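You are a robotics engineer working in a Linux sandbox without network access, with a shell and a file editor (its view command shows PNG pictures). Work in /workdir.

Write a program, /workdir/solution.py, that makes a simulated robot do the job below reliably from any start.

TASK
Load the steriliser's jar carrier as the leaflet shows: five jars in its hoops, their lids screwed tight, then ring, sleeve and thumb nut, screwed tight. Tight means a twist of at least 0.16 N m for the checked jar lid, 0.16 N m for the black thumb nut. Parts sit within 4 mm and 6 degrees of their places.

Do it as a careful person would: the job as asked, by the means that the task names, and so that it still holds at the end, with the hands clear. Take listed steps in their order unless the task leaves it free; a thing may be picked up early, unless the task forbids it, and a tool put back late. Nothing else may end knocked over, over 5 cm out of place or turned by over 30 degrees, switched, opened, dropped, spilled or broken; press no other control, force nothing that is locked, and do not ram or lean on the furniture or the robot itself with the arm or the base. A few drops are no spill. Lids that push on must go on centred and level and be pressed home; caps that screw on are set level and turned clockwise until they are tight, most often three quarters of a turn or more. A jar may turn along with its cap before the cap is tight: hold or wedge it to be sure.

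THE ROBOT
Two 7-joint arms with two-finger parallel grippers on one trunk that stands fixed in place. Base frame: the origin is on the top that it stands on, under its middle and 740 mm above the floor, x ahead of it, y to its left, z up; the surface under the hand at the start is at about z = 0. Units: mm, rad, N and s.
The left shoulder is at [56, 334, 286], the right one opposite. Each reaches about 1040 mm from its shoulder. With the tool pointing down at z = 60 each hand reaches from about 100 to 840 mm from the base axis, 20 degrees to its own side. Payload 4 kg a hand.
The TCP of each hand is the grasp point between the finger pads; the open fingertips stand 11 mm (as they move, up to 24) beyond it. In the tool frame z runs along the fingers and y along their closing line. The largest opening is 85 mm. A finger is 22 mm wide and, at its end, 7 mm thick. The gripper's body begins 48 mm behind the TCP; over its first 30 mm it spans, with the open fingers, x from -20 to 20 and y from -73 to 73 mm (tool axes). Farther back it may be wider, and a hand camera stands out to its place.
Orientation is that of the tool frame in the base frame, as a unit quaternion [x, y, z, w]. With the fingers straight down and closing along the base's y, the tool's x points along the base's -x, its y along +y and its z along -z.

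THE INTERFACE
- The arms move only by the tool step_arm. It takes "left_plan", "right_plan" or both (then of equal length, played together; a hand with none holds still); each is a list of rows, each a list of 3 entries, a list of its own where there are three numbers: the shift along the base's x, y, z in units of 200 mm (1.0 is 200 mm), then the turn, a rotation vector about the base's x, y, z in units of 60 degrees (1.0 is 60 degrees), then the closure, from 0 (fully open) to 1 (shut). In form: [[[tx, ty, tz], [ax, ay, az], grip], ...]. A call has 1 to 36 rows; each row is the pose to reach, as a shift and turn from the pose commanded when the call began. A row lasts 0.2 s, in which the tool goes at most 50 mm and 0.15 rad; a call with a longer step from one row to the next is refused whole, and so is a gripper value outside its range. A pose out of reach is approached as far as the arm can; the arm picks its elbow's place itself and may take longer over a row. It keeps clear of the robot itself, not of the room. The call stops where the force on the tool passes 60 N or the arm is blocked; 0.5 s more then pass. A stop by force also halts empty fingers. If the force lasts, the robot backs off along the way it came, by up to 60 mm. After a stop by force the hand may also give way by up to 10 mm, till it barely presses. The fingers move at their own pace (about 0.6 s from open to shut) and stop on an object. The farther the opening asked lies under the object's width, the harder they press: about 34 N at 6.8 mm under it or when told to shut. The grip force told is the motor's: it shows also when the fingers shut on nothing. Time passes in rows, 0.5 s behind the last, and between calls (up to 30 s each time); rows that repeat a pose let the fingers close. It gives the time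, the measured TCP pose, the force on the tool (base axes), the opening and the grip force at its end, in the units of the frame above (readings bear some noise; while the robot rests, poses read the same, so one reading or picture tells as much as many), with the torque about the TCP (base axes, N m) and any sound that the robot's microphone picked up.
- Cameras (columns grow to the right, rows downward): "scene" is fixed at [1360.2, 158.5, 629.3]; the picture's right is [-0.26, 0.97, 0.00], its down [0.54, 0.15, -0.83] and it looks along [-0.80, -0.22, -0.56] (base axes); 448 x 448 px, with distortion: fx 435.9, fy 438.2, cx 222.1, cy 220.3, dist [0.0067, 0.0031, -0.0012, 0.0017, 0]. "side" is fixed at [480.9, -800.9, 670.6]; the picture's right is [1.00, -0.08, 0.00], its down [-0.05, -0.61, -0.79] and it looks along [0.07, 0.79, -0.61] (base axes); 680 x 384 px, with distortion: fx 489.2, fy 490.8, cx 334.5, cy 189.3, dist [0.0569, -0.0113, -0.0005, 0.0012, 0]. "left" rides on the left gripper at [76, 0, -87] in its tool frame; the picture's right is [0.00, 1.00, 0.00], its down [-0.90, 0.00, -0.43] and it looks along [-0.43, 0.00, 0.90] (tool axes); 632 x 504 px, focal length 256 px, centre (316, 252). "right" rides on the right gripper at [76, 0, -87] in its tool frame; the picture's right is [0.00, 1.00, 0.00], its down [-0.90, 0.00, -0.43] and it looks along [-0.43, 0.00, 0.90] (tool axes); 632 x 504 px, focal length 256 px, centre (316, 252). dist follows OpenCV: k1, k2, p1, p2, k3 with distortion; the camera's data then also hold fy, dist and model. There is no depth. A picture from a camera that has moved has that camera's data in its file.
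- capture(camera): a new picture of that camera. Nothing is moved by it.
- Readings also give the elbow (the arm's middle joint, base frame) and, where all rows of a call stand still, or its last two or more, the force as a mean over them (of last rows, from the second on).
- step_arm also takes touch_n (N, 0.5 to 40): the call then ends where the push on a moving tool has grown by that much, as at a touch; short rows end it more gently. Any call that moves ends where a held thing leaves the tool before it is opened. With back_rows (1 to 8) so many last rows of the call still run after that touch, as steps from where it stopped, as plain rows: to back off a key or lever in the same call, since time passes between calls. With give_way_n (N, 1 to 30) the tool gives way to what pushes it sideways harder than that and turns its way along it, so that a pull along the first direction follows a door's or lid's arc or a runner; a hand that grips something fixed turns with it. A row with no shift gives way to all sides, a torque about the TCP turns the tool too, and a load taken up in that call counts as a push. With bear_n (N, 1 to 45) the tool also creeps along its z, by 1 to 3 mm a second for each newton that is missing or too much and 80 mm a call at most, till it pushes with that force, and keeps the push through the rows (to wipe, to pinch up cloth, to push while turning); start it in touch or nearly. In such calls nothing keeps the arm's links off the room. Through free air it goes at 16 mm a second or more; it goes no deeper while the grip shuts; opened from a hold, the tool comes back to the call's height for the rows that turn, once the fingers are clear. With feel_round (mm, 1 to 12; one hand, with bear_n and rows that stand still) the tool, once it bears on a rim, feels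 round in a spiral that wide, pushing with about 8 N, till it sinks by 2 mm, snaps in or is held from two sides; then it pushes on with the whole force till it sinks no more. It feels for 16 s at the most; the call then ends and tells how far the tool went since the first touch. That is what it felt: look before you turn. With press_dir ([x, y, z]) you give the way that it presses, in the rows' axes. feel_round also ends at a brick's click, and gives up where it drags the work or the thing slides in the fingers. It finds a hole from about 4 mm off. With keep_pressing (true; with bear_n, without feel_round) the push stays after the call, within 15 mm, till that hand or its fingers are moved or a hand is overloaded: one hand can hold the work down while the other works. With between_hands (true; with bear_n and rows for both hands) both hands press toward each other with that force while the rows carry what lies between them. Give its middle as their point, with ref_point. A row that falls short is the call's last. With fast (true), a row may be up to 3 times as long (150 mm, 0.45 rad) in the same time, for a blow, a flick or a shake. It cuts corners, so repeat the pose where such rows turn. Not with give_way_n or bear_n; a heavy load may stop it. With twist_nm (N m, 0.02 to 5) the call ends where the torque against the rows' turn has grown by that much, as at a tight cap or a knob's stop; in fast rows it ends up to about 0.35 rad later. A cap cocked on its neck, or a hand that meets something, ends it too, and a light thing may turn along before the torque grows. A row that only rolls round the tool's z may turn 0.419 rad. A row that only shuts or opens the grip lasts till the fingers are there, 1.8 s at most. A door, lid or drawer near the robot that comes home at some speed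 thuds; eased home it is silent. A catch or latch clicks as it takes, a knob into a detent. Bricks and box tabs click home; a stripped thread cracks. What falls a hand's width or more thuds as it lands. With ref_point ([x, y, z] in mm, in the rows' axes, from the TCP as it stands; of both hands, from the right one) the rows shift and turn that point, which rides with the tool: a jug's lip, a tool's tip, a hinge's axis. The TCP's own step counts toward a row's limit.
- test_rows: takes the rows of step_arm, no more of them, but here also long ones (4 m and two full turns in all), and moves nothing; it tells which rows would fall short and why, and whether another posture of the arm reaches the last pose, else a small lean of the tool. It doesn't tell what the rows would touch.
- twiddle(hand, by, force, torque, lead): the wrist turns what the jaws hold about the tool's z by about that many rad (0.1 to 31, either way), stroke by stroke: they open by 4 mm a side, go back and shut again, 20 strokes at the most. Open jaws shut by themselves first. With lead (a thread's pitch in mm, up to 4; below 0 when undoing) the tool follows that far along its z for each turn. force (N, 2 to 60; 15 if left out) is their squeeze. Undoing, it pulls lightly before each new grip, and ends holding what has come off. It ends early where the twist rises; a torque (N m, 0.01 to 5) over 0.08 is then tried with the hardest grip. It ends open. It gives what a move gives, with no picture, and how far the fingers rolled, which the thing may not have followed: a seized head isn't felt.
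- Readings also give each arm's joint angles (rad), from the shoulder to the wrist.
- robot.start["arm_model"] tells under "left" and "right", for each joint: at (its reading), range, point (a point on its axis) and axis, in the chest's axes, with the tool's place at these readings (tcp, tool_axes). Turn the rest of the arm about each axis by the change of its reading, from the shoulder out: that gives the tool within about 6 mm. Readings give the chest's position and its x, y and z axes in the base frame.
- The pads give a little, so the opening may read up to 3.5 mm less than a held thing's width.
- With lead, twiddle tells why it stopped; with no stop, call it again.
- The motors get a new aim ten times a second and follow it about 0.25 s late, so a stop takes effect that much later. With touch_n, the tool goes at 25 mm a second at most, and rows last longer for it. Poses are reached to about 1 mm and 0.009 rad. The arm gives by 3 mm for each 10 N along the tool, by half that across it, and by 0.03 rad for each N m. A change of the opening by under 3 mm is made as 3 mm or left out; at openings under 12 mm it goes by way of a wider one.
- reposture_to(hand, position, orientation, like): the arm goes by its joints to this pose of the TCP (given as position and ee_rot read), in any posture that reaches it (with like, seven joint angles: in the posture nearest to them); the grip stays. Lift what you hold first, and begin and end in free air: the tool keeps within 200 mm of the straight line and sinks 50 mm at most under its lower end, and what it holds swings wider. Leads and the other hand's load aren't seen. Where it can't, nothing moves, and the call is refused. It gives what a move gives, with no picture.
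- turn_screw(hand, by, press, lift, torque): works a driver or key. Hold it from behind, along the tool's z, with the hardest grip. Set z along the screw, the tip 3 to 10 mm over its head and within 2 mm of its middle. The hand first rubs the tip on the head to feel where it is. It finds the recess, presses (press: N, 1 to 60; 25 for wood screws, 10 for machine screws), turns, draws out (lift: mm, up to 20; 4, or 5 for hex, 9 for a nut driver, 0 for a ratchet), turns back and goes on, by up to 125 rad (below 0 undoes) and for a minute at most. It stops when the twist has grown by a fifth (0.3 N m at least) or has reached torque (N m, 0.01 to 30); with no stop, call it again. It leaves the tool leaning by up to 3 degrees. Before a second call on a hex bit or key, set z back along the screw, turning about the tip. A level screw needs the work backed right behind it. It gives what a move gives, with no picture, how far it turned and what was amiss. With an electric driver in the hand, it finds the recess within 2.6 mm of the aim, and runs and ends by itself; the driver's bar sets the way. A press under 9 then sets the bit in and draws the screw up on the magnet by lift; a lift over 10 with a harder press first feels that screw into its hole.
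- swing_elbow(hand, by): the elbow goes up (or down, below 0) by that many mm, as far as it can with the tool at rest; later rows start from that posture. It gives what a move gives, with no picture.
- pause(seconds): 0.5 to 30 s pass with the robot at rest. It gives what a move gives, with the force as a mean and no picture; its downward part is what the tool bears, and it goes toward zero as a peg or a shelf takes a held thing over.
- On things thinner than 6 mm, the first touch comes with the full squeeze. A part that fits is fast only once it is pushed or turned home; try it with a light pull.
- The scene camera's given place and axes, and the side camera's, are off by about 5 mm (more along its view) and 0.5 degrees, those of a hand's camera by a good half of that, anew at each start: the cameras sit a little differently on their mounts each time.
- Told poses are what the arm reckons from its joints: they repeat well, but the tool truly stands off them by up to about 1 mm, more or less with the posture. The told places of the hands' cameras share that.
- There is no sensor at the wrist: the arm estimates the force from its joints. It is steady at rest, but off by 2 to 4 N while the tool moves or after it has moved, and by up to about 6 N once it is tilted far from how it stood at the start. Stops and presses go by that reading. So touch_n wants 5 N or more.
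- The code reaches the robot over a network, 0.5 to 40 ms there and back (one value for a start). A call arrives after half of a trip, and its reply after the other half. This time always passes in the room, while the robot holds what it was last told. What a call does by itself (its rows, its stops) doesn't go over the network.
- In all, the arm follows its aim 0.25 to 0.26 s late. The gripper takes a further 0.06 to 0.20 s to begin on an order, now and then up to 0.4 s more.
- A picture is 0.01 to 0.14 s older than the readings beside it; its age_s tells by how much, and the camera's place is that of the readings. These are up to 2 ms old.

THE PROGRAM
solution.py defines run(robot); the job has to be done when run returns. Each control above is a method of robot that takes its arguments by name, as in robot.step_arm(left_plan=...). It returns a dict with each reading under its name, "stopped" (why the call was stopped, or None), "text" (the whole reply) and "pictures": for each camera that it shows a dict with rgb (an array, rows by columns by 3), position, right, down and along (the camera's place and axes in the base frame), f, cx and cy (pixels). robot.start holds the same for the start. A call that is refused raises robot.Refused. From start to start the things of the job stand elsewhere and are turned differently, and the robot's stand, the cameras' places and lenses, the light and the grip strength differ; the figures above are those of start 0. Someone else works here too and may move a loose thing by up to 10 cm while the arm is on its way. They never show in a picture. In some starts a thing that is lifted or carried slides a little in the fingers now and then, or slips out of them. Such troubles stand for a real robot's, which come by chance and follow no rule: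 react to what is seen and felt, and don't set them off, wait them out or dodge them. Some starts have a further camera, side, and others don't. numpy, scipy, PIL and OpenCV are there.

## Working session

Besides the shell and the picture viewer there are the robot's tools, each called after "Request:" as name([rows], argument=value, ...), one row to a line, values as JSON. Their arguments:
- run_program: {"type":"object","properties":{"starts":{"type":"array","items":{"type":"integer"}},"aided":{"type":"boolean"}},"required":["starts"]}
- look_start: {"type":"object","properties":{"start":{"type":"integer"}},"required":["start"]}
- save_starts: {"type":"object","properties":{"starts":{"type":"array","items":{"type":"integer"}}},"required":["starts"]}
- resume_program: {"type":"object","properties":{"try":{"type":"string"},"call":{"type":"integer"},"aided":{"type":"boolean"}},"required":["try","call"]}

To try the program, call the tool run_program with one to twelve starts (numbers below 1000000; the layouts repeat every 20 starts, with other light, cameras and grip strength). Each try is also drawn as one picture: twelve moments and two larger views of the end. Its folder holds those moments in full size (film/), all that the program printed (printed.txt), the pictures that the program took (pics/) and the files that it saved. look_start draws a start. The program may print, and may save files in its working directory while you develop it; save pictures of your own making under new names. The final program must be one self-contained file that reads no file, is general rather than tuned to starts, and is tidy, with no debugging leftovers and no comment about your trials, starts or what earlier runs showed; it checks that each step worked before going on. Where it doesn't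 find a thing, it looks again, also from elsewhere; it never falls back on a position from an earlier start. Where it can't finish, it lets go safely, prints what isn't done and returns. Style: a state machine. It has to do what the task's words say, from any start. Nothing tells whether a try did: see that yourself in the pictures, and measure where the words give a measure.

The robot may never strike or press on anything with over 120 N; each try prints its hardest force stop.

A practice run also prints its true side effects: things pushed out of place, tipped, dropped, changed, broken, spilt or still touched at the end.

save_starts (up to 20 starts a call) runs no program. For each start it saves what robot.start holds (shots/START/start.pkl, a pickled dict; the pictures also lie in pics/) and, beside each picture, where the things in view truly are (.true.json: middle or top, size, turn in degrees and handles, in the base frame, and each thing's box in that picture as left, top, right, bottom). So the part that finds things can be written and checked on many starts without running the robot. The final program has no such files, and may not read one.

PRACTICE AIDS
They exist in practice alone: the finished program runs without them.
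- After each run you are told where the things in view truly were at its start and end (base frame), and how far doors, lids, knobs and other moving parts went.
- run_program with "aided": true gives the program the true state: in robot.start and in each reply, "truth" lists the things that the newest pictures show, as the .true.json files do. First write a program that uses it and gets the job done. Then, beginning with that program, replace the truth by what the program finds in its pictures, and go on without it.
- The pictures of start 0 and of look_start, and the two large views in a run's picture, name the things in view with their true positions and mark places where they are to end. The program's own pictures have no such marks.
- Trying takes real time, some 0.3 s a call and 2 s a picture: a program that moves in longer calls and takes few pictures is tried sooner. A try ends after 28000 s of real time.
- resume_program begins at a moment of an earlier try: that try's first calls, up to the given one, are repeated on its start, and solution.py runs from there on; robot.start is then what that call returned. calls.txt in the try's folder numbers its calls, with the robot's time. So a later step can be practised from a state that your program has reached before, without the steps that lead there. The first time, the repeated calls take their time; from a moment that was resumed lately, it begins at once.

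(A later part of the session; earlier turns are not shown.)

```bash
cd /workdir; wc -l src/*.py; cat src/f_job.py
```

```text
   171 src/a_geom.py
   585 src/b_world.py
   202 src/c_view.py
   543 src/d_find.py
   361 src/e_plan.py
   507 src/f_job.py
  2369 total


# ---------------------------------------------------------------- the job, as a state machine

# Places over the table from which each hand's camera looks round: x, y, and its heading and pitch in degrees.
LOOKOUTS = {"right": [(430, -330, 180, 8), (590, -260, 40, 10), (470, -90, 100, 0)],
            "left": [(430, 260, 170, 8), (620, 260, -40, 12), (560, 90, -90, 0)]}
LOOKOUT_HEIGHT, INSPECTION_HEIGHT = 320.0, 215.0
# How far above its seat a part may seem to stop and yet be in its place: at once, and after it was eased in.
LEEWAY = {"jar": (13, 13), "lid": (1.3, 4), "ring": (13, 13), "sleeve": (13, 13), "nut": (4.5, 6)}
LID_TWIST, MOST_LID_TWIST, NUT_TWIST = 0.18, 0.5, 0.25
MOST_TROUBLES, MOST_SEARCHES, MOST_TRANSFERS = 30, 4, 70


class Job:
    """Each state is a method that does one step, checks it and returns the next state."""

    def __init__(self, robot):
        self.world = World()
        self.rig = Rig(robot, self.world)
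        self.planner = Planner(self.rig)
        self.hand = self.rig.hands[1]
        self.inspector = self.transfer = self.gripped = self.clamp = self.thing = self.doubt = None
        self.calibrated = self.shifted = False
        self.troubles = self.searches = self.transfers = 0
        self.random = np.random.default_rng(0)

    def run(self):
        state = self.start
        while state is not None:
            try:
                state = state()
            except Exception as trouble:
                print("%s: %s" % (state.__name__, trouble))
                self.troubles += 1
                self.planner.vary()
                state = self.recover if self.troubles < MOST_TROUBLES else self.leave

    # ------------------------------------------------------------ moves that several states share

    def use(self, hand):
        hand.other.park()
        self.hand = hand

    def views_of(self, place, height):
        """Two pictures of a place from above, taken side by side."""
        hand, options = self.hand, []
        out = np.cross(at_height(place, 0) - at_height(hand.chain.shoulder, 0), UP)
        for pitch in 0, 0.3, -0.4, 0.6, 0.85:
            for yaw in np.radians(np.arange(0, 360, 20)):
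                R = rot(unit(out) * pitch) @ tool(yaw)
                middle = at_height(place, 0) + R[:, 2] * height / R[2, 2] - 25 * R[:, 0]
                poses = sorted(((middle + side * R[:, 1], R) for side in (-42, 42)),
                               key=lambda pose: norm(pose[0] - hand.pose[0]))
                if room(self.world, poses, hand.opening).min() > 12:
                    options.append((hand.posture_for(poses)[1] + self.planner.variety * self.random.random(), poses))
            cost, poses = min(options, key=lambda option: option[0], default=(math.inf, None))
            if cost < math.inf:
                hand.go(poses)
                first = hand.look()
                hand.line(*poses[1])
                return [first, hand.look()]
        raise Trouble("the %s hand cannot get a view of (%.0f, %.0f)" % (hand.side, *place[:2]))

    def hover_over(self, thing, opening, low, sweep):
        """Brings the empty hand above a fitted part, from where it can go down to low and turn by sweep."""
        hand, top = self.hand, thing.top[2] + fingertip(opening) + 12
        skip = [t for t in self.world.fitted() if t.slot == thing.slot and gap(t.centre, thing.centre) < 10]
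        skip += ["carrier"] * (ENTRIES[thing.kind] == POST_TOP)
        options = []
        for hand in hand, hand.other:
            for yaw in np.radians(np.arange(0, 360, 10)):
                poses = [(at_height(thing.centre, z), tool(yaw + turn))
                         for z, turn in ((top, 0), (low, 0), (low, sweep / 2), (low, sweep))]
                free = room(self.world, poses, opening, skip).min()
                if free > 2:
                    options.append((hand.posture_for(poses)[1] + 0.4 * max(12 - free, 0), poses))
            cost, poses = min(options, key=lambda option: option[0], default=(math.inf, None))
            if cost < math.inf:
                self.use(hand)
                hand.set_opening(opening)
                hand.go(poses)
                return
        raise Trouble("no hand can reach the fitted %s" % thing.kind)

    def take_hold(self, thing, sweep):
        """Grips a fitted part from above so that it can be turned by sweep."""
        low = thing.foot[2] + GRIPS[thing.kind][0] - GRIPS[thing.kind][1] + fingertip(thing.grip_width)
        self.hover_over(thing, thing.grip_width + 12, low, sweep)
        self.hand.reach((at_height(thing.centre, low), self.hand.aim[1]))
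        self.hand.grip(thing)

    def is_down(self, thing, opening, allowed):
        """Feels with the fingertips whether the top of a screwed part is as low as it should be."""
        hand, down = self.hand, SCREWED_DOWN[thing.kind] + thing.height + fingertip(opening)
        above = at_height(thing.centre, down + SEATS[thing.kind] - SCREWED_DOWN[thing.kind] + 7)
        hand.line(above, twist_nm=2)
        hand.set_opening(opening)
        touched = hand.line(at_height(above, down - 6), pace=3, touch_n=6)
        height = hand.pose[0][2] - down
        hand.line(above, twist_nm=2)
        if not touched or height < -1.3:
            raise Trouble("the fingertips do not find the %s" % thing.kind)
        return height < allowed

    # ------------------------------------------------------------ finding things

    def start(self):
        for hand in self.rig.hands:
            hand.line(at_height(hand.pose[0], max(hand.pose[0][2], LOOKOUT_HEIGHT)))
        return self.survey

    def survey(self):
        """Looks over the whole table with both hands' cameras and finds everything anew."""
        world, views = self.world, []
        if self.doubt is not None:
            views += self.views_of(self.doubt, INSPECTION_HEIGHT + 25)
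        for hand in self.hand, self.hand.other:
            self.use(hand)
            for x, y, yaw, pitch in LOOKOUTS[hand.side]:
                shift = self.random.uniform(-1, 1, 3) * min(self.searches + self.troubles, 2)
                pose = (vec(x + 30 * shift[0], y + 30 * shift[1], LOOKOUT_HEIGHT),
                        tool(math.radians(yaw + 15 * shift[2]), math.radians(pitch)))
                if hand.posture_for([pose])[0] is not None:
                    hand.go([pose])
                    views.append(hand.look())
        locate_carrier(world, views)
        if self.calibrated:
            views += self.look_into_carrier()
        else:
            self.calibrate(views)
        find_parts(world, views)
        self.doubt = None
        self.searches += 1
        return self.choose

    def calibrate(self, views):
        """Corrects both cameras' mounts on the carrier's plate, and finds the board and the leaflet."""
        world = self.world
        own = {hand: [view for view in views if view.mount is hand.mount] for hand in self.rig.hands}
        find_furniture(world, views)
        for hand in self.hand, self.hand.other:
            self.use(hand)
            out = bearing(world.carrier.centre - hand.chain.shoulder)
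            for turn, back in (60, 20), (180, -10), (300, 50):
                yaw = out + math.radians(turn)
                pose = at_height(world.carrier.centre - back * heading(yaw), INSPECTION_HEIGHT), tool(yaw)
                if room(world, [pose], hand.opening)[0] > 12 and hand.posture_for([pose])[0] is not None:
                    hand.go([pose])
                    own[hand].append(hand.look())
            track_carrier(world, own[hand][-2:])
            world.move_carrier(calibrate(own[hand], world.carrier))
        find_furniture(world, views)
        self.calibrated = True

    def look_into_carrier(self):
        """Measures the carrier and all that is in it with the working hand's camera."""
        self.inspector = None
        views = self.views_of(self.world.carrier.centre, INSPECTION_HEIGHT)
        track_carrier(self.world, views)
        read_carrier(self.world, views)
        self.inspector = self.hand
        return views

    def inspect(self):
        self.look_into_carrier()
        return self.choose

    # ------------------------------------------------------------ what comes next

    def choose(self):
        world = self.world
        for thing in world.fitted():
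            self.thing, step = thing, None
            if thing.kind == "lid" and not thing.screwed:
                step = self.screw_lid
            elif thing.kind == "lid" and not thing.tight and not world.free_slots("lid"):
                step = self.hold_jar
            elif thing.kind == "ring" and abs(world.ring_turn(thing)) > 0.045 and not world.of("sleeve", True):
                step = self.turn_ring
            elif thing.kind == "nut" and not thing.tight:
                step = self.screw_nut
            if step is not None:
                return step if self.inspector else self.inspect
        kind = next((kind for kind in COUNTS if world.free_slots(kind)), None)
        if kind is None:
            return self.leave if self.inspector else self.inspect
        if len(world.things) < sum(COUNTS.values()) and self.searches < 2:
            return self.survey
        self.transfer = self.planner.plan(world.of(kind, False))
        if self.transfer is None:
            return self.survey if self.searches < MOST_SEARCHES else self.leave
        self.use(self.transfer.hand)
        if self.transfer.goal.fitted and self.inspector is not self.hand:
            return self.inspect
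        self.transfers += 1
        return self.fetch if self.transfers < MOST_TRANSFERS else self.leave

    # ------------------------------------------------------------ taking, carrying and setting down

    def fetch(self):
        """Looks at the part from close by, and takes it."""
        world, hand, transfer = self.world, self.hand, self.transfer
        thing = self.thing = transfer.thing
        others, views = [t for t in world.things if t is not thing], []
        hand.set_opening(GRIPS[thing.kind][2])
        hand.travel(transfer.posture)
        for pose in looking_poses(transfer.pose, transfer.side):
            if views:
                hand.line(*pose)
            views.append(hand.look())
            found = search_parts(world, thing.kind, views, 1, others, thing.centre, 14)
            if not found or not all(plain_in(view, found[0], others) for view in views):
                world.things.remove(thing)
                raise Trouble("the %s is no longer where it was" % thing.kind)
        found = found[0]
        if found.look == "lying sleeve" and found.axis @ thing.axis < 0:
            found.axis = -found.axis
        R = swing(thing.axis, found.axis) @ transfer.pose[1]
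        as_planned = angle_between(thing.axis, found.axis) < (0.07 if transfer.goal.fitted else 0.5)
        thing.adopt(found)
        pose = grasp_pose(world, thing, R) if as_planned else None
        if pose is None or Carry(hand, thing, transfer.goal).onward(pose, thing.held_from(pose)) is None:
            self.planner.vary()
            return self.choose
        hand.line(pose[0] - 26 * R[:, 2], R)
        hand.reach(pose)
        hand.grip(thing)
        hand.take(thing)
        self.gripped = hand.held, hand.look() if transfer.goal.fitted else None
        return self.carry

    def carry(self):
        self.carry_to(self.transfer.goal)
        return self.insert if self.transfer.goal.fitted else self.set_down

    def carry_to(self, goal, clearance=CLEARANCE):
        hand = self.hand
        path = Carry(hand, hand.load, goal, clearance).onward(hand.aim, hand.held)
        if path is None:
            raise Trouble("there is no way to carry the %s" % goal.kind)
        hand.trace(path)

    def check_load(self, view):
        """Measures how the part lies in the fingers now."""
        hand = self.hand
        hand.held, value = measure_held(*self.gripped, view)
        carried = hand.carried
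        if value < 0.1 or not hand.grips(carried):
            raise Trouble("the %s is not seen in the fingers" % carried.kind)
        if carried.kind == "ring":
            carried.spin = spokes_turn(carried, [(view, view.clear)])
            hand.held = carried.held_from(hand.pose)
        return carried

    def carrier_is_there(self, view):
        """Whether the carrier still stands under the held part; if it is seen to have moved, it is found anew."""
        world, hand, before = self.world, self.hand, self.world.carrier
        if carrier_shows(world, [view], [hand.carried]):
            return True
        hand.line(hand.aim[0] + UP * 60)
        views = [hand.look()]
        locate_carrier(world, views, [hand.carried])
        track_carrier(world, views, [hand.carried])
        if gap(world.carrier.centre, before.centre) > 3 or abs(world.carrier.yaw - before.yaw) > 0.04:
            return False
        world.move_carrier(before)
        return True

    def ease_in(self, goal, z):
        """Gets the held part off a rim by a light push, or else by feeling round; tells whether it is down at last."""
        hand, (at_once, at_last) = self.hand, LEEWAY[goal.kind]
        for means in {"dwell": 7}, {"dwell": 2, "feel_round": 4}:
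            if hand.pose[0][2] > z + at_once:
                hand.push(**means)
            if hand.pose[0][2] > z + at_once:
                hand.lower(z - 9)
        if goal.kind == "lid":
            hand.held = measure_held(*self.gripped, hand.look())[0]
        return -7 < hand.carried.foot[2] - goal.foot[2] < at_last

    def set_down(self):
        """Lowers the part until the table or the board bears it, and lets go."""
        hand, thing = self.hand, self.hand.load
        drop = hand.carried.shell()[:, 2].min() - self.world.floor(hand.carried.centre)
        hand.lower(hand.aim[0][2] - drop - 18)
        thing.adopt(hand.carried)
        if not thing.lying:
            thing.adopt(Thing(thing.kind, at_height(thing.centre, self.world.floor(thing.centre) + thing.height / 2),
                              UP, thing.spin))
        hand.let_go()
        return self.choose

    def insert(self):
        """Sets the part in its hoop, on its jar or on the post."""
        hand, thing, goal, view = self.hand, self.hand.load, self.transfer.goal, self.hand.look()
        carried = self.check_load(view)
        if not self.carrier_is_there(view):
            self.transfer.goal = self.world.seat(thing.kind, goal.slot)
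            return self.carry
        if carried.tilt > 0.12 or thing.kind in SCREWED_DOWN and hand.held is not self.gripped[0]:
            raise Trouble("the %s has shifted in the fingers" % thing.kind)
        R = swing(carried.axis, UP) @ hand.pose[1]
        if thing.kind == "ring":
            R = rot(-self.world.ring_turn(carried) * UP) @ R
        p = goal.centre - R @ hand.held.centre
        above = at_height(p, max(hand.aim[0][2], p[2] + ENTRIES[thing.kind] + 7 - goal.foot[2]))
        hand.line(above, R)
        hand.lower(p[2] - 9)
        plainly = -3 < hand.pose[0][2] - p[2] < LEEWAY[thing.kind][0]
        if not plainly and not self.ease_in(goal, p[2]):
            hand.line(at_height(hand.aim[0], above[2]), twist_nm=2)
            raise Trouble("the %s does not go down in its place" % thing.kind)
        thing.adopt(goal)
        thing.slot, hand.load, self.searches = goal.slot, None, 1
        if thing.kind in SCREWED_DOWN and plainly:
            return self.screw_lid if thing.kind == "lid" else self.screw_nut
        hand.let_go()
        return self.inspect

    # ------------------------------------------------------------ screwing

    def screw_lid(self):
        """Turns the lid down in strokes, with a light push, until the jar turns along."""
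        lid = self.thing
        if not self.hand.grips(lid):
            self.take_hold(lid, -STROKE)
        hand = self.hand
        yaw, level = bearing(-hand.aim[1][:, 0]), SEATS["lid"] + 2 + fingertip(lid.grip_width)
        for stroke in range(4):
            z = level - min(0.9 * stroke, SEATS["lid"] - SCREWED_DOWN["lid"])
            if stroke or abs(hand.pose[0][2] - z) > 3:
                hand.set_opening(lid.grip_width + 8)
                hand.line(at_height(lid.centre, z), tool(bearing(-hand.aim[1][:, 0])), twist_nm=2)
                hand.line(R=tool(yaw), turn=0.4)
                hand.grip(lid)
            hand.line(at_height(lid.centre, z - 3), twist_nm=2)
            hand.line(at_height(lid.centre, z - 3.9), tool(yaw - STROKE), twist_nm=0.6)
        hand.set_opening(lid.grip_width + 8)
        lid.screwed = self.is_down(lid, 32, 1.7)
        if not lid.screwed:
            return self.back_off
        lid.centre[2] = SCREWED_DOWN["lid"] + lid.height / 2
        return self.inspect

    def back_off(self):
        """Turns a lid or the nut that has not gone down backwards a little, so that its thread can take anew."""
        thing = self.thing
        self.take_hold(thing, STROKE)
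        self.hand.line(R=rot(STROKE * UP) @ self.hand.aim[1], twist_nm=1)
        self.hand.let_go()
        self.transfers += 4
        return self.inspect if self.transfers < MOST_TRANSFERS else self.leave

    def hold_jar(self):
        """Measures a lid with one hand's camera, and takes hold of its jar from the side with the other hand."""
        lid = self.thing
        clamp = self.clamp = self.planner.clamp(lid)
        if clamp is None:
            return self.shift_carrier
        self.use(clamp.holder)
        for self.hand, posture in zip((clamp.holder, clamp.turner), clamp.postures):
            self.hand.set_opening(CLAMP_OPENING)
            self.hand.travel(posture)
        views = [self.hand.look()]
        self.hand.line(*looking_poses(clamp.turning(lid), clamp.side)[1])
        found, value = measure_fitted(self.world, lid, views + [self.hand.look()])
        if value < 0.35 or gap(found.centre, lid.centre) > 7:
            raise Trouble("a lid is no longer where it was")
        jar = self.world.in_slot("jar", lid.slot)
        lid.centre[:2] = jar.centre[:2] = found.centre[:2]
        clamp.holder.line(*clamp.holding(lid, RETREAT - 8))
        clamp.holder.reach(clamp.holding(lid))
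        clamp.holder.grip(jar)
        return self.tighten_lid

    def shift_carrier(self):
        """Draws the carrier a little by its post, once at most, where there is no room for the hands at a jar."""
        world = self.world
        place = None if self.shifted else self.planner.roomier_place(self.thing)
        if place is None:
            raise Trouble("the hands cannot get at a jar and its lid together")
        self.take_hold(Thing("post", at_height(world.carrier.centre, POST_TOP - SIZES["post"][1] / 2)), 0)
        self.shifted = True
        self.hand.line(at_height(place, self.hand.aim[0][2]), pace=4, twist_nm=2)
        world.move_carrier(Flat(*self.hand.pose[0][:2], world.carrier.yaw))
        self.hand.let_go()
        return self.inspect

    def tighten_lid(self):
        """Turns the lid of the held jar in short strokes, until it has stood firm through several in a row."""
        lid, clamp, firm = self.thing, self.clamp, 0
        holder, turner = clamp.holder, clamp.turner
        turner.line(*clamp.turning(lid, 0, 22))
        turner.reach(clamp.turning(lid))
        for _ in range(int(1.3 / clamp.sweep) + 2):
            turner.line(*clamp.turning(lid, clamp.sweep), twist_nm=MOST_LID_TWIST)
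            turner.grip(lid)
            stroke = [clamp.turning(lid, angle) for angle in np.arange(-clamp.sweep, clamp.sweep, 0.05)[::-1]]
            stopped = turner.trace(stroke, twist_nm=MOST_LID_TWIST)
            loaded = clamp.twist(lid)
            turner.set_opening(CLAMP_OPENING - 3)
            twist = MOST_LID_TWIST if stopped else loaded - clamp.twist(lid)
            firm = firm + 1 if twist > LID_TWIST else 0
            if firm >= max(2, 0.29 / clamp.sweep):
                lid.twist = twist
                break
        else:
            lid.screwed = False
            raise Trouble("a lid does not get tight")
        turner.let_go(CLAMP_RETREAT)
        holder.set_opening(CLAMP_OPENING)
        holder.let_go()
        return self.choose if any(not lid.tight for lid in self.world.of("lid")) else self.inspect

    def turn_ring(self):
        """Turns the ring on the post until its spokes point at the lids."""
        ring = self.thing
        turn = -self.world.ring_turn(ring)
        self.take_hold(ring, turn)
        self.hand.line(R=rot(turn * UP) @ self.hand.aim[1], turn=0.05, twist_nm=1)
        self.hand.let_go()
        self.transfers += 1
        return self.inspect if self.transfers < MOST_TRANSFERS else self.leave

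    def screw_nut(self):
        """Runs the nut down the post until the twist rises, and tries that once more."""
        nut = self.thing
        if not self.hand.grips(nut):
            self.take_hold(nut, -STROKE)
        hand, stops = self.hand, 0
        for _ in range(8):
            reply = self.rig.call("twiddle", hand=hand.side, by=20, lead=1.5, torque=NUT_TWIST, force=15)
            hand.aim, hand.asked = hand.pose, hand.opening
            stops = stops + 1 if "torque asked for" in (reply["stopped"] or "") else 0
            if stops == 2:
                break
        else:
            raise Trouble("the nut does not get tight")
        if not self.is_down(nut, 19, 3):
            return self.back_off
        nut.centre[2], nut.twist = SCREWED_DOWN["nut"] + nut.height / 2, NUT_TWIST
        hand.let_go()
        return self.inspect

    # ------------------------------------------------------------ when something went wrong, and at the end

    def recover(self):
        """Puts down what the hand still holds, draws back, and has everything looked at again."""
        hand = self.hand
        self.doubt = None if self.world.board is None else hand.pose[0] + 20 * hand.pose[1][:, 2]
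        self.draw_back()
        self.searches = min(self.searches, 1)
        return self.survey

    def draw_back(self):
        """Frees both hands and takes them out from between the things."""
        for hand in self.hand, self.hand.other:
            hand.aim = hand.pose
            if hand.load is not None and hand.presses:
                self.put_down()
            if hand.load is not None:
                self.world.things.remove(hand.load)
                hand.load = None
            if room(self.world, [hand.pose], hand.opening)[0] < 25:
                hand.let_go()

    def put_down(self):
        """Sets the held part down where it was taken from, or else on another free place."""
        hand, thing = self.hand, self.hand.load
        if not hand.grips(thing):
            hand.take_by_its_end()
        spots = self.planner.spots(thing)
        if thing.tilt < 0.07:
            spots.insert(0, thing.foot)
        elif not hand.carried.tilt < 0.3 and self.world.relief(hand.carried.centre, 45, [thing]) <= BOARD_TOP:
            spots = []
        for spot in spots:
            try:
                self.carry_to(Thing(thing.kind, spot + UP * thing.height / 2), CLEARANCE + 12)
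                break
            except Trouble:
                if not hand.presses:
                    break
        if hand.presses:
            self.set_down()
        self.doubt = hand.pose[0]

    def leave(self):
        """Takes both hands clear, and tells what is not done."""
        try:
            self.draw_back()
            for hand in self.hand, self.hand.other:
                hand.park()
        except Exception as trouble:
            print("leave: %s" % trouble)
        screwed = [t for t in self.world.fitted() if t.kind in SCREWED_DOWN]
        left = ["%d %s not fitted" % (len(self.world.free_slots(kind)), kind)
                for kind in COUNTS if self.world.free_slots(kind)]
        left += ["%s not tight" % t.kind for t in screwed if not t.tight]
        twists = ", ".join("%s %.2f" % (t.kind, t.twist) for t in screwed)
        print("Not done: " + ", ".join(left) if left else "The carrier is loaded. Twists in N m: " + twists)
        return None


def run(robot):
    Job(robot).run()
```

```bash
cd /workdir; cat src/a_geom.py src/e_plan.py
```

```text
"""Loads the steriliser's jar carrier: five jars, their lids, then ring, sleeve and thumb nut.

The hands' cameras find the carrier by the holes in its plate and the parts by their outlines. Each part is measured
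from close by, carried low, checked in the fingers and lowered until it is felt to rest in its place. A lid is screwed
down and then tightened while the other hand holds its jar. The states of the job are the methods of Job.

Lengths are in mm, angles in rad and twists in N m; places are in the base frame unless told otherwise.
"""

import itertools
import math

import cv2
import numpy as np
from scipy import ndimage, sparse
from scipy.optimize import least_squares
from scipy.sparse.csgraph import dijkstra
from scipy.spatial.transform import Rotation

# ---------------------------------------------------------------- geometry

UP = np.array([0.0, 0.0, 1.0])
FINGERS_DOWN = np.diag([-1.0, 1.0, -1.0])
LENS = np.array([76.0, 0.0, -87.0])
LENS_AXES = np.array([[0, -0.9022, -0.4313], [1, 0, 0], [0, -0.4313, 0.9022]])


def vec(*values):
    return np.array(values, float)


def unit(v):
    return np.asarray(v, float) / max(np.linalg.norm(v), 1e-12)


def norm(v):
    return float(np.linalg.norm(v))


def rot(rotvec):
    return Rotation.from_rotvec(rotvec).as_matrix()


def rotvec(matrix):
    return Rotation.from_matrix(matrix).as_rotvec()


def heading(angle):
    return vec(math.cos(angle), math.sin(angle), 0)


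def bearing(v):
    return math.atan2(v[1], v[0])


def wrap(angle):
    return (angle + np.pi) % (2 * np.pi) - np.pi


def at_height(p, z):
    return vec(p[0], p[1], z)


def gap(a, b):
    """Distance between two places as seen from above."""
    return math.hypot(a[0] - b[0], a[1] - b[1])


def angle_between(a, b):
    return math.acos(float(np.clip(unit(a) @ unit(b), -1, 1)))


def swing(a, b):
    """The smallest rotation that takes direction a to direction b."""
    axis = np.cross(a, b)
    if norm(axis) < 1e-9:
        return np.eye(3) if np.dot(a, b) > 0 else rot(np.pi * across(a)[0])
    return rot(unit(axis) * angle_between(a, b))


def across(axis):
    """Two unit vectors at right angles to an axis and to each other."""
    u = unit(np.cross(axis, UP if abs(unit(axis)[2]) < 0.9 else vec(0, -1, 0)))
    return u, np.cross(unit(axis), u)


def tool(yaw, pitch=0.0):
    """Fingers down with the camera looking along yaw; pitch lifts the fingertips that way."""
    return rot(yaw * UP) @ rot(vec(0, -pitch, 0)) @ FINGERS_DOWN


def skew(v):
    return np.array([[0, -v[2], v[1]], [v[2], 0, -v[0]], [-v[1], v[0], 0]], float)


class Chain:
    """Kinematics of one seven-joint arm, for many postures at once."""

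    def __init__(self, model, chest):
        self.low, self.high = np.array(model["range"]).T
        self.axes = np.array([unit(a) for a in model["axis"]])
        self.points = np.array(model["point"]) + chest
        self.tcp = np.array(model["tcp"]) + chest
        self.frame = Rotation.from_matrix(np.array(model["tool_axes"]).T).as_matrix()
        p, R, points, axes = self.forward(-np.array(model["at"]))
        self.tcp, self.frame, self.points, self.axes = p[0], R[0], points[0], axes[0]
        self.shoulder = at_height(self.points[0], self.points[1][2])
        self.upper, self.fore = np.diff(self.points[[1, 3, 5], 2])
        self.hand = self.tcp[2] - self.points[5][2]
        self.signs = np.sign(self.axes.sum(1))

    def forward(self, q):
        """Tool place and axes, and a point and direction on each joint's axis."""
        q = np.atleast_2d(q)
        R, t = np.tile(np.eye(3), (len(q), 1, 1)), np.zeros((len(q), 3))
        points, axes = np.empty((len(q), 7, 3)), np.empty((len(q), 7, 3))
        sin, cos = np.sin(q)[:, :, None, None], np.cos(q)[:, :, None, None]
        for i in range(7):
            points[:, i], axes[:, i] = R @ self.points[i] + t, R @ self.axes[i]
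            K = skew(self.axes[i])
            R = R @ (np.eye(3) + sin[:, i] * K + (1 - cos[:, i]) * (K @ K))
            t = points[:, i] - R @ self.points[i]
        return R @ self.tcp + t, R @ self.frame, points, axes

    def refine(self, q, p, R, rounds=8):
        """The postures nearest to q that reach the pose, and which of them truly do."""
        q = np.atleast_2d(q).copy()
        for i in range(rounds + 1):
            tcp, frame, points, axes = self.forward(q)
            turn = Rotation.from_matrix(R @ frame.transpose(0, 2, 1)).as_rotvec()
            miss = np.hstack([(p - tcp) / 300, turn])
            good = np.abs(miss).max(1) < 2e-4
            if good.all() or i == rounds:
                break
            J = np.concatenate([np.cross(axes, tcp[:, None] - points) / 300, axes], axis=2)
            step = (J @ np.linalg.solve(J.transpose(0, 2, 1) @ J + 1e-5 * np.eye(6), miss[..., None]))[..., 0]
            q += step * np.minimum(1, 0.5 / np.maximum(np.abs(step).max(1, keepdims=True), 1e-9))
        return q, good

    def slack(self, q):
        """How far the nearest joint is from its end."""
        return np.minimum(q - self.low, self.high - q).min(-1)

    def postures(self, p, R, swivels=np.radians(np.arange(-90, 91, 15))):
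        """Postures that reach the pose, with the elbow swung to several places."""
        reach = p - self.hand * R[:, 2] - self.shoulder
        d = norm(reach)
        if not 235 < d < self.upper + self.fore - 4:
            return np.empty((0, 7))
        line = reach / d
        high = unit(UP - line[2] * line)
        along = (d * d + self.upper ** 2 - self.fore ** 2) / (2 * d)
        out = math.sqrt(self.upper ** 2 - along ** 2)
        upper = (along * line + out * (np.cos(swivels)[:, None] * high
                                       + np.sin(swivels)[:, None] * np.cross(line, high))) / self.upper
        fore = (reach - self.upper * upper) / self.fore
        hinge = np.cross(upper, fore)
        hinge /= np.linalg.norm(hinge, axis=1, keepdims=True)
        first = euler_zyz(np.stack([np.cross(hinge, upper), hinge, upper], axis=2))
        last = euler_zyz(np.stack([np.cross(hinge, fore), hinge, fore], axis=1) @ R @ self.frame.T)
        bend = np.arccos(np.clip((upper * fore).sum(1), -1, 1))
        q = np.column_stack([first, bend, last])
        leaning_back = q * vec(1, -1, 1, 1, 1, 1, 1) + vec(np.pi, 0, np.pi, 0, 0, 0, 0)
        q = np.where((np.abs(q[:, 2]) > 2.4)[:, None], leaning_back, q)
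        q, good = self.refine(wrap(q * self.signs), p, R)
        return q[good & (self.slack(q) > 0.04)]


def euler_zyz(R):
    return np.column_stack([np.arctan2(R[:, 1, 2], R[:, 0, 2]), np.arccos(np.clip(R[:, 2, 2], -1, 1)),
                            np.arctan2(R[:, 2, 1], -R[:, 2, 0])])


# ---------------------------------------------------------------- planning how a part is taken and carried

# Height of the grip above the part's foot, how far the fingertips pass that, and the opening on the way in.
GRIPS = {"jar": (46, 8, 75), "lid": (6, 4, 66), "ring": (18, 4, 45), "sleeve": (26, 4, 40), "nut": (9, 4, 50),
         "post": (12, 4, 20)}
STROKE = 1.2
CLEARANCE, CARRIER_SHIFT = 7.0, 40.0
RAISES = 17, 70, 240
# How steeply the hand that holds a jar comes down and how far the hand on its lid leans away, the handiest first.
SLANTS = np.radians([(14, 0), (20, 0), (25, 0), (30, 0), (30, 10), (35, 10), (35, 0), (35, 20), (40, 10), (40, 20),
                     (40, 0), (45, 20), (45, 10), (50, 20), (50, 10)])
CLAMP_OPENING, CLAMP_RETREAT = 63.0, 100.0


def grasp_pose(world, thing, R):
    """The tool's pose, with these axes, in which the pads lie on the thing; None where there is no room."""
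    level, overlap, opening = GRIPS[thing.kind]
    lean = -float(R[:, 0] @ thing.axis)
    corner = np.clip(25 * lean, -7, 7) if thing.flat else 0
    if not thing.flat:
        level += (thing.height / 2 - level) * abs(lean)
    p = thing.foot + level * thing.axis - R @ (corner, 0, fingertip(thing.grip_width) - overlap)
    for lift in np.arange(0, 3.1, 0.5):
        pose = p + lift * (thing.axis if thing.flat else UP), R
        if min(room(world, [pose], opening)[0], room(world, [pose], thing.grip_width, [thing])[0]) > 1.4:
            return pose
    return None


def room(world, poses, opening, skip=()):
    """The gripper's distance from the nearest thing in each pose."""
    hand = hand_spheres(opening)
    points = np.array([p + hand[:, :3] @ R.T for p, R in poses])
    return (world.distance(points, skip) - hand[:, 3]).min(1)


def looking_poses(pose, side):
    """Two poses on the way to a grasp from which the thing is measured."""
    p, R = pose
    return [(p - 110 * R[:, 2] + 45 * side * R[:, 1], R), (p - 55 * R[:, 2], R)]


def turned(pose, angle, about):
    """A tool pose turned about the vertical through a place."""
    return about + rot(angle * UP) @ (pose[0] - about), rot(angle * UP) @ pose[1]


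def thinned(poses, shift=28.0, turn=0.14):
    """Evenly paced poses along the same path, which start and end slowly."""
    dense = [p for a, b in zip(poses, poses[1:]) for p in between(a, b, steps_between(a, b, shift / 7, turn / 7))]
    kept = [poses[0]]
    for i, (pose, after) in enumerate(zip(dense, dense[1:])):
        ease = min(1, 0.35 + min(i, len(dense) - i) / 20)
        if steps_between(kept[-1], after, shift * ease, turn) > 1:
            kept.append(pose)
    return kept[1:] + [poses[-1]]


class Carry:
    """The ways of taking a held thing to a goal, just above what lies between, so that a slip does no harm."""

    def __init__(self, hand, load, goal, clearance=CLEARANCE):
        self.hand, self.world, self.load, self.goal, self.clearance = hand, hand.world, load, goal, clearance
        self.reach = math.hypot(load.radius, load.height / 2) if load.lying else load.radius
        self.way = None

    def endings(self, start, held):
        """Turns about the vertical, the best first, each with the poses that set the thing down."""
        goal, kind, thing = self.goal, self.goal.kind, held.moved(start[1], start[0])
        righting = swing(thing.axis, UP if goal.tilt < 0.1 else at_height(thing.axis, 0))
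        if goal.tilt > 0.1:
            turns = wrap(bearing(goal.axis) - bearing(thing.axis)) + np.pi * np.arange(-1, 2)
        elif kind == "ring" and goal.fitted:
            turns = (goal.spin - thing.spin) % FIFTH + FIFTH * np.arange(-4, 4)
        else:
            turns = np.radians(np.arange(-240, 241, 15))
        skip = [self.load, "floor"] + [t for t in self.world.fitted() if kind == "lid" and t.slot == goal.slot]
        skip += ["carrier"] * (goal.fitted and ENTRIES[kind] == POST_TOP)
        options = []
        for turn in turns:
            R = rot(turn * UP) @ righting @ start[1]
            poses = [(goal.centre - R @ held.centre, R)]
            if goal.fitted and kind in SCREWED_DOWN:
                poses += [turned(poses[0], angle, goal.centre) for angle in (-STROKE / 2, -STROKE)]
            poses.append((poses[-1][0] - RETREAT * R[:, 2], poses[-1][1]))
            free = room(self.world, poses, goal.grip_width + 10, skip).min()
            if free > 2 and room(self.world, poses[:1], goal.grip_width, [self.load] + skip[2:])[0] > -1:
                options.append((0.4 * abs(turn) + 0.4 * max(12 - free, 0), turn, righting, poses))
        return [option[1:] for option in sorted(options, key=lambda option: option[0])]

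    def path(self, start, held, turn, righting):
        """Poses from the start to just above the goal, and by how much the hand's size made them higher."""
        world, shell = self.world, held.shell()
        if self.way is None:
            self.way = world.low_way(start[0] + start[1] @ held.centre, self.goal.centre,
                                     max(self.reach, held.grip_width / 2 + 14) + 6, [self.load],
                                     self.hand.chain.shoulder)
        along = np.r_[0, np.linalg.norm(np.diff(self.way, axis=0), axis=1).cumsum()]
        share = np.linspace(0, 1, int(max(along[-1] / 10, (abs(turn) + norm(rotvec(righting))) / 0.07)) + 2)
        axes = [rot(turn * k * UP) @ rot(rotvec(righting) * k) @ start[1] for k in np.clip(share * 1.15, 0, 1)]
        places = np.column_stack([np.interp(share * along[-1], along, w) for w in (*self.way.T, 0 * along)])
        ground = world.relief(places, self.reach + 6, [self.load])
        ground += np.where(ground > BOARD_TOP, 5, 0)
        places -= [R @ held.centre for R in axes]
        lowest = places[:, 2] = ground + self.clearance - [(shell @ R[2]).min() for R in axes]
        for _ in range(30):
            tight = room(world, list(zip(places, axes)), held.grip_width, [self.load]) < 4
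            if not tight.any():
                break
            places[tight, 2] += 8
        raised = (places[:, 2] - lowest).max()
        apart = np.abs(share[:, None] - share) * max(along[-1], 40)
        places[:, 2] = (places[:, 2] - 2.5 * np.maximum(apart - 10, 0)).max(1)
        return thinned([start, (at_height(start[0], places[0, 2]), start[1]), *zip(places, axes)]), raised

    def options(self, start, held, most_raised, count):
        """Paths that end within the arm's reach, each with the poses that follow it."""
        for turn, righting, ending in self.endings(start, held):
            if self.hand.posture_for(ending)[0] is None:
                continue
            path, raised = self.path(start, held, turn, righting)
            if raised <= most_raised:
                yield path, ending
            count -= 1
            if not count:
                return

    def posture(self, grasp, side, most_raised):
        """The posture at the first look from which the whole transfer can be made, or None."""
        for path, ending in self.options(grasp, self.load.held_from(grasp), most_raised, 4):
            posture = self.hand.posture_for(looking_poses(grasp, side) + [grasp] + path[1::2] + ending)[0]
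            if posture is not None:
                return posture
        return None

    def onward(self, start, held):
        """The lowest path from a start pose that the arm can follow from its present posture, or None."""
        hand = self.hand
        for most_raised in RAISES:
            for path, ending in self.options(start, held, most_raised, 12):
                if len(hand.follow(hand.joints[None], [hand.aim, start] + path[1::2] + ending, 0)[0]):
                    return path
        return None


class Transfer:
    """One part's way from where it is to a goal: its slot in the carrier, or a free place on the board."""

    def __init__(self, hand, thing, goal, pose, side, posture):
        self.hand, self.thing, self.goal, self.pose, self.side, self.posture = hand, thing, goal, pose, side, posture


class Clamp:
    """How two hands share a closed jar: one holds it from the side, just above its hoop, the other turns the lid.

    The fingers of both lie in the same two planes, so each takes the jar with the edge of its pads alone,
    and the steeper the holder comes down, the less the other may turn to either side.
    """

    def __init__(self, holder, way, slant, rolls):
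        self.holder, self.turner, self.way, (self.rise, lean) = holder, holder.other, heading(way), slant
        self.axes = tool(way + np.pi, np.pi / 2 - self.rise) @ rot(rolls[0] * UP), tool(way, lean) @ rot(rolls[1] * UP)
        self.sweep = min(0.3, (0.215 + 0.18 * lean) / self.rise - 0.2)
        self.side = self.postures = None

    def crossing(self, lid):
        """How far the holder's wrist is on the other arm's side of the robot."""
        return -self.holding(lid, self.holder.chain.hand + 100)[0][1] * np.sign(self.holder.chain.shoulder[1])

    def holding(self, lid, back=0.0):
        R = self.axes[0]
        corner = at_height(lid.centre, HOOP_TOP + 2.5) + (22 * math.sin(self.rise) - 5) * self.way
        return corner + 11 * np.sign(R[2, 0]) * R[:, 0] - (fingertip(2 * SIZES["jar"][0]) + back) * R[:, 2], R

    def turning(self, lid, angle=0.0, back=0.0):
        R = self.axes[1]
        tips = at_height(lid.centre, SCREWED_DOWN["lid"] + 4) - 5.5 * np.sign(R[:, 0] @ self.way) * R[:, 0]
        return turned((tips - (fingertip(lid.grip_width) + back) * R[:, 2], R), angle, lid.centre)

    def twist(self, lid):
        """The twist between lid and jar, as the mean of what the two arms feel."""
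        return (self.turner.twist_about(lid.centre) - self.holder.twist_about(lid.centre)) / 2

    def cost(self, lid):
        """Finds the postures from which both arms come in, and tells how awkward that is."""
        world, hands = self.holder.world, (self.holder, self.turner)
        skip = [lid, world.in_slot("jar", lid.slot)]
        held = [self.holding(lid, back) for back in np.linspace(RETREAT, 0, 3)]
        turns = [self.turning(lid, 0, back) for back in np.linspace(CLAMP_RETREAT, 25, 4)]
        turns += [self.turning(lid, angle) for angle in (self.sweep, 0, -self.sweep)]
        if room(world, held, CLAMP_OPENING, skip).min() < 1.5:
            return math.inf
        self.side = max((1, -1), key=lambda side: room(world, looking_poses(turns[-2], side), CLAMP_OPENING).min())
        turns = looking_poses(turns[-2], self.side) + turns
        body = hand_spheres(CLAMP_OPENING)
        body = body[body[:, 3] > 0]
        bodies = [(p + body[:, :3] @ R.T, body[:, 3]) for p, R in (held[-1], turns[-1], turns[-2], turns[-3])]
        free = min(room(world, held, CLAMP_OPENING, skip + ["carrier"]).min(),
                   room(world, turns, CLAMP_OPENING, skip).min(), *(apart(*bodies[0], *b) - 4 for b in bodies[1:]))
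        if free < 2.5:
            return math.inf
        self.postures, costs = zip(*(hand.posture_for(poses, hand.parked)
                                     for hand, poses in zip(hands, (held, turns[:2] + turns[-3:]))))
        if sum(costs) == math.inf or self.turner.link_room(self.postures[1][None], self.postures[0])[0] < 8:
            return math.inf
        arms = [hand.spheres(hand.chain.refine(q, *pose, 20)[0], CLAMP_OPENING)
                for hand, q, pose in zip(hands, self.postures, (held[-1], turns[-2]))]
        if min(apart(a[2][0], a[3], b[i][0], b[i + 1]) for a, b in (arms, arms[::-1]) for i in (0, 2)) < 30:
            return math.inf
        return sum(costs) + 1.5 * max(8 - free, 0)


def apart(centres, radii, other_centres, other_radii):
    """The least distance between two sets of spheres."""
    return (np.linalg.norm(centres[:, None] - other_centres, axis=-1) - radii[:, None] - other_radii).min()


class Planner:
    """Chooses hand, grasp and path. What cannot be fitted straight from above is first stood on the board."""

    def __init__(self, rig):
        self.rig, self.world = rig, rig.world
        self.random, self.variety = np.random.default_rng(0), 0.0
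        self.effort = 0

    def vary(self):
        """Lets chance have more say in the choices, so that what did not work is not merely repeated."""
        self.variety = min(self.variety + 1, 4)

    def plan(self, things):
        """The transfer to be made next with one of these things, or None; awkward ones are tried last."""
        things = sorted(things, key=lambda thing: gap(thing.centre, self.world.carrier.centre))
        for self.effort in range(len(RAISES)):
            for planner in self.fitting, self.standing, self.laying:
                for thing in things:
                    transfer = planner(thing)
                    if not transfer and thing.look == "lying sleeve":
                        thing.axis = -thing.axis
                        transfer = planner(thing)
                    if transfer:
                        return transfer
        return None

    def clamp(self, lid):
        """The handiest way of holding a jar while its lid is turned, or None."""
        ways = bearing(lid.centre - self.world.carrier.centre) + np.radians(np.arange(-50, 51, 5))
        for crossed, slant in itertools.product((False, True), SLANTS):
            clamps = [Clamp(hand, way, slant, rolls) for hand in self.rig.hands for way in ways
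                      for rolls in itertools.product((0, np.pi), repeat=2)]
            clamps = [clamp for clamp in clamps if (clamp.crossing(lid) > 110) == crossed]
            costs = [clamp.cost(lid) + self.variety * self.random.random() for clamp in clamps]
            if min(costs, default=math.inf) < math.inf:
                return clamps[int(np.argmin(costs))]
        return None

    def roomier_place(self, lid):
        """A free place for the carrier, close by, at which the hands could get at this lid and its jar, or None."""
        world, present = self.world, self.world.carrier
        for turn in np.radians([0, 45, -45, 90, -90, 135, -135, 180]):
            place = present.centre + CARRIER_SHIFT * heading(world.leaflet.yaw - np.pi / 2 + turn)
            crowded = any(gap(place, t.centre) < PLATE_RADIUS + t.radius + 8 for t in world.things if not t.fitted)
            if world.within_board(place) > 90 and not crowded:
                world.move_carrier(Flat(*place[:2], present.yaw))
                clamp = self.clamp(lid)
                world.move_carrier(present)
                if clamp is not None:
                    return place
        return None

    def hands_for(self, thing):
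        """The hands that may take a thing, the nearer first."""
        near, far = sorted(self.rig.hands, key=lambda hand: gap(hand.chain.shoulder, thing.centre))
        farther = gap(far.chain.shoulder, thing.centre) - gap(near.chain.shoulder, thing.centre)
        return [near, far] if farther < 230 or self.effort else [near]

    def fitting(self, thing):
        if thing.tilt > 0.07:
            return None
        goals = [self.world.seat(thing.kind, slot) for slot in self.world.free_slots(thing.kind)]
        first = self.world.leaflet.centre if thing.kind == "jar" else self.hands_for(thing)[0].chain.shoulder
        return self.transfer(thing, [0], sorted(goals, key=lambda goal: gap(goal.centre, first)), None)

    def standing(self, thing):
        goals = [Thing(thing.kind, spot + UP * thing.height / 2) for spot in self.spots(thing)]
        leans = [45, 60, 72][:2 + self.effort] if thing.lying else [0, 15, 30, 45, 60]
        return self.transfer(thing, leans, goals, self.fitting)

    def laying(self, thing):
        """A lying thing that cannot be stood up where it is is first laid somewhere handier."""
        if not thing.lying:
            return None
        shoulder = self.hands_for(thing)[0].chain.shoulder
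        goals = [Thing(thing.kind, spot + UP * thing.radius, way * np.cross(UP, spot - shoulder))
                 for spot in self.spots(thing) for way in (1, -1)]
        return self.transfer(thing, [90, 105, 120, 135] + [75, 60, 45] * thing.leaning, goals, self.standing)

    def leads_on(self, thing, goal, planner):
        """Whether the next transfer could be planned with the thing at this goal."""
        present = Thing(thing.kind, thing.centre, thing.axis, thing.spin)
        thing.adopt(goal)
        try:
            return planner(thing) is not None
        finally:
            thing.adopt(present)

    def spots(self, thing):
        """Free places on the board: the handiest for one arm, then the handiest for both."""
        world = self.world
        local = np.stack(np.meshgrid(*(np.arange(-h, h, 10.0) for h in BOARD_HALF), [BOARD_TOP]), -1).reshape(-1, 3)
        places, inside = world.board.to_base(local), -box_distance(local[:, :2], BOARD_HALF)
        size = thing.height / 2 + 10 if thing.lying else thing.radius
        free = np.min([world.distance(places + UP * z, [thing, "floor"]) for z in (5, 40)], axis=0) - size
        cost = (np.linalg.norm(places - thing.centre, axis=1) + 5 * np.maximum(55 - free, 0)
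                + 5 * np.maximum(size + 40 - inside, 0) + 2 * np.maximum(130 - world.leaflet_distance(places), 0))
        cost[(free < 14) | (inside < size + 8)] = np.inf
        reaches = [np.linalg.norm(places[:, :2] - hand.chain.shoulder[:2], axis=1) for hand in self.rig.hands]
        strain = [4 * np.maximum(np.maximum(400 - reach, reach - 640), 0) for reach in reaches]
        return [*peaks(places, -cost - np.minimum(*strain), 70, 3), *peaks(places, -cost - np.maximum(*strain), 70, 3)]

    def grasps(self, hand, thing, lean):
        """Grasps of the thing that the hand can reach, the best first."""
        if thing.tilt < 0.07:
            yaws = np.radians(np.arange(0, 360, 15))
        else:
            yaws = bearing(thing.axis) + np.radians([0, 180, 15, -15, 165, 195] + [35, -35, 145, 215] * thing.flat)
        found, opening = [], GRIPS[thing.kind][2]
        for yaw, pitch in itertools.product(yaws, {lean, -lean}):
            R = swing(UP, thing.axis) @ tool(yaw, math.radians(pitch))
            seen_from_above = angle_between(R @ (LENS - 55 * UP), UP) < (0.9 if self.effort < 2 else 1.2)
            pose = grasp_pose(self.world, thing, R) if R[2, 2] < -0.3 and seen_from_above else None
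            if pose is None or not len(hand.chain.postures(*pose)):
                continue
            for side in 1, -1:
                poses = looking_poses(pose, side)
                cost = hand.posture_for(poses + [pose])[1] if room(self.world, poses, opening).min() > 8 else math.inf
                if cost < math.inf:
                    free = room(self.world, [pose], opening, [thing, "floor"])[0]
                    cost += self.variety * self.random.random()
                    found.append((cost + 0.4 * max(14 - free, 0) + 6 * abs(R[2, 1]), pose, side))
                    break
        return [grasp[1:] for grasp in sorted(found, key=lambda grasp: grasp[0])]

    def transfer(self, thing, leans, goals, next_planner):
        """The first workable transfer, with the least lean of the hand against the thing's axis."""
        hands, dead_ends = self.hands_for(thing), []
        carries = [Carry(hand, thing, goal) for hand in hands for goal in goals]
        for lean in leans:
            for hand in hands:
                grasps = self.grasps(hand, thing, lean)
                for carry in (carry for carry in carries if carry.hand is hand and carry.goal not in dead_ends):
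                    for pose, side in grasps[:3] + grasps[3::4]:
                        posture = carry.posture(pose, side, RAISES[self.effort])
                        if posture is None:
                            continue
                        if next_planner is None or self.leads_on(thing, carry.goal, next_planner):
                            return Transfer(hand, thing, carry.goal, pose, side, posture)
                        dead_ends.append(carry.goal)
                        break
        return None
```

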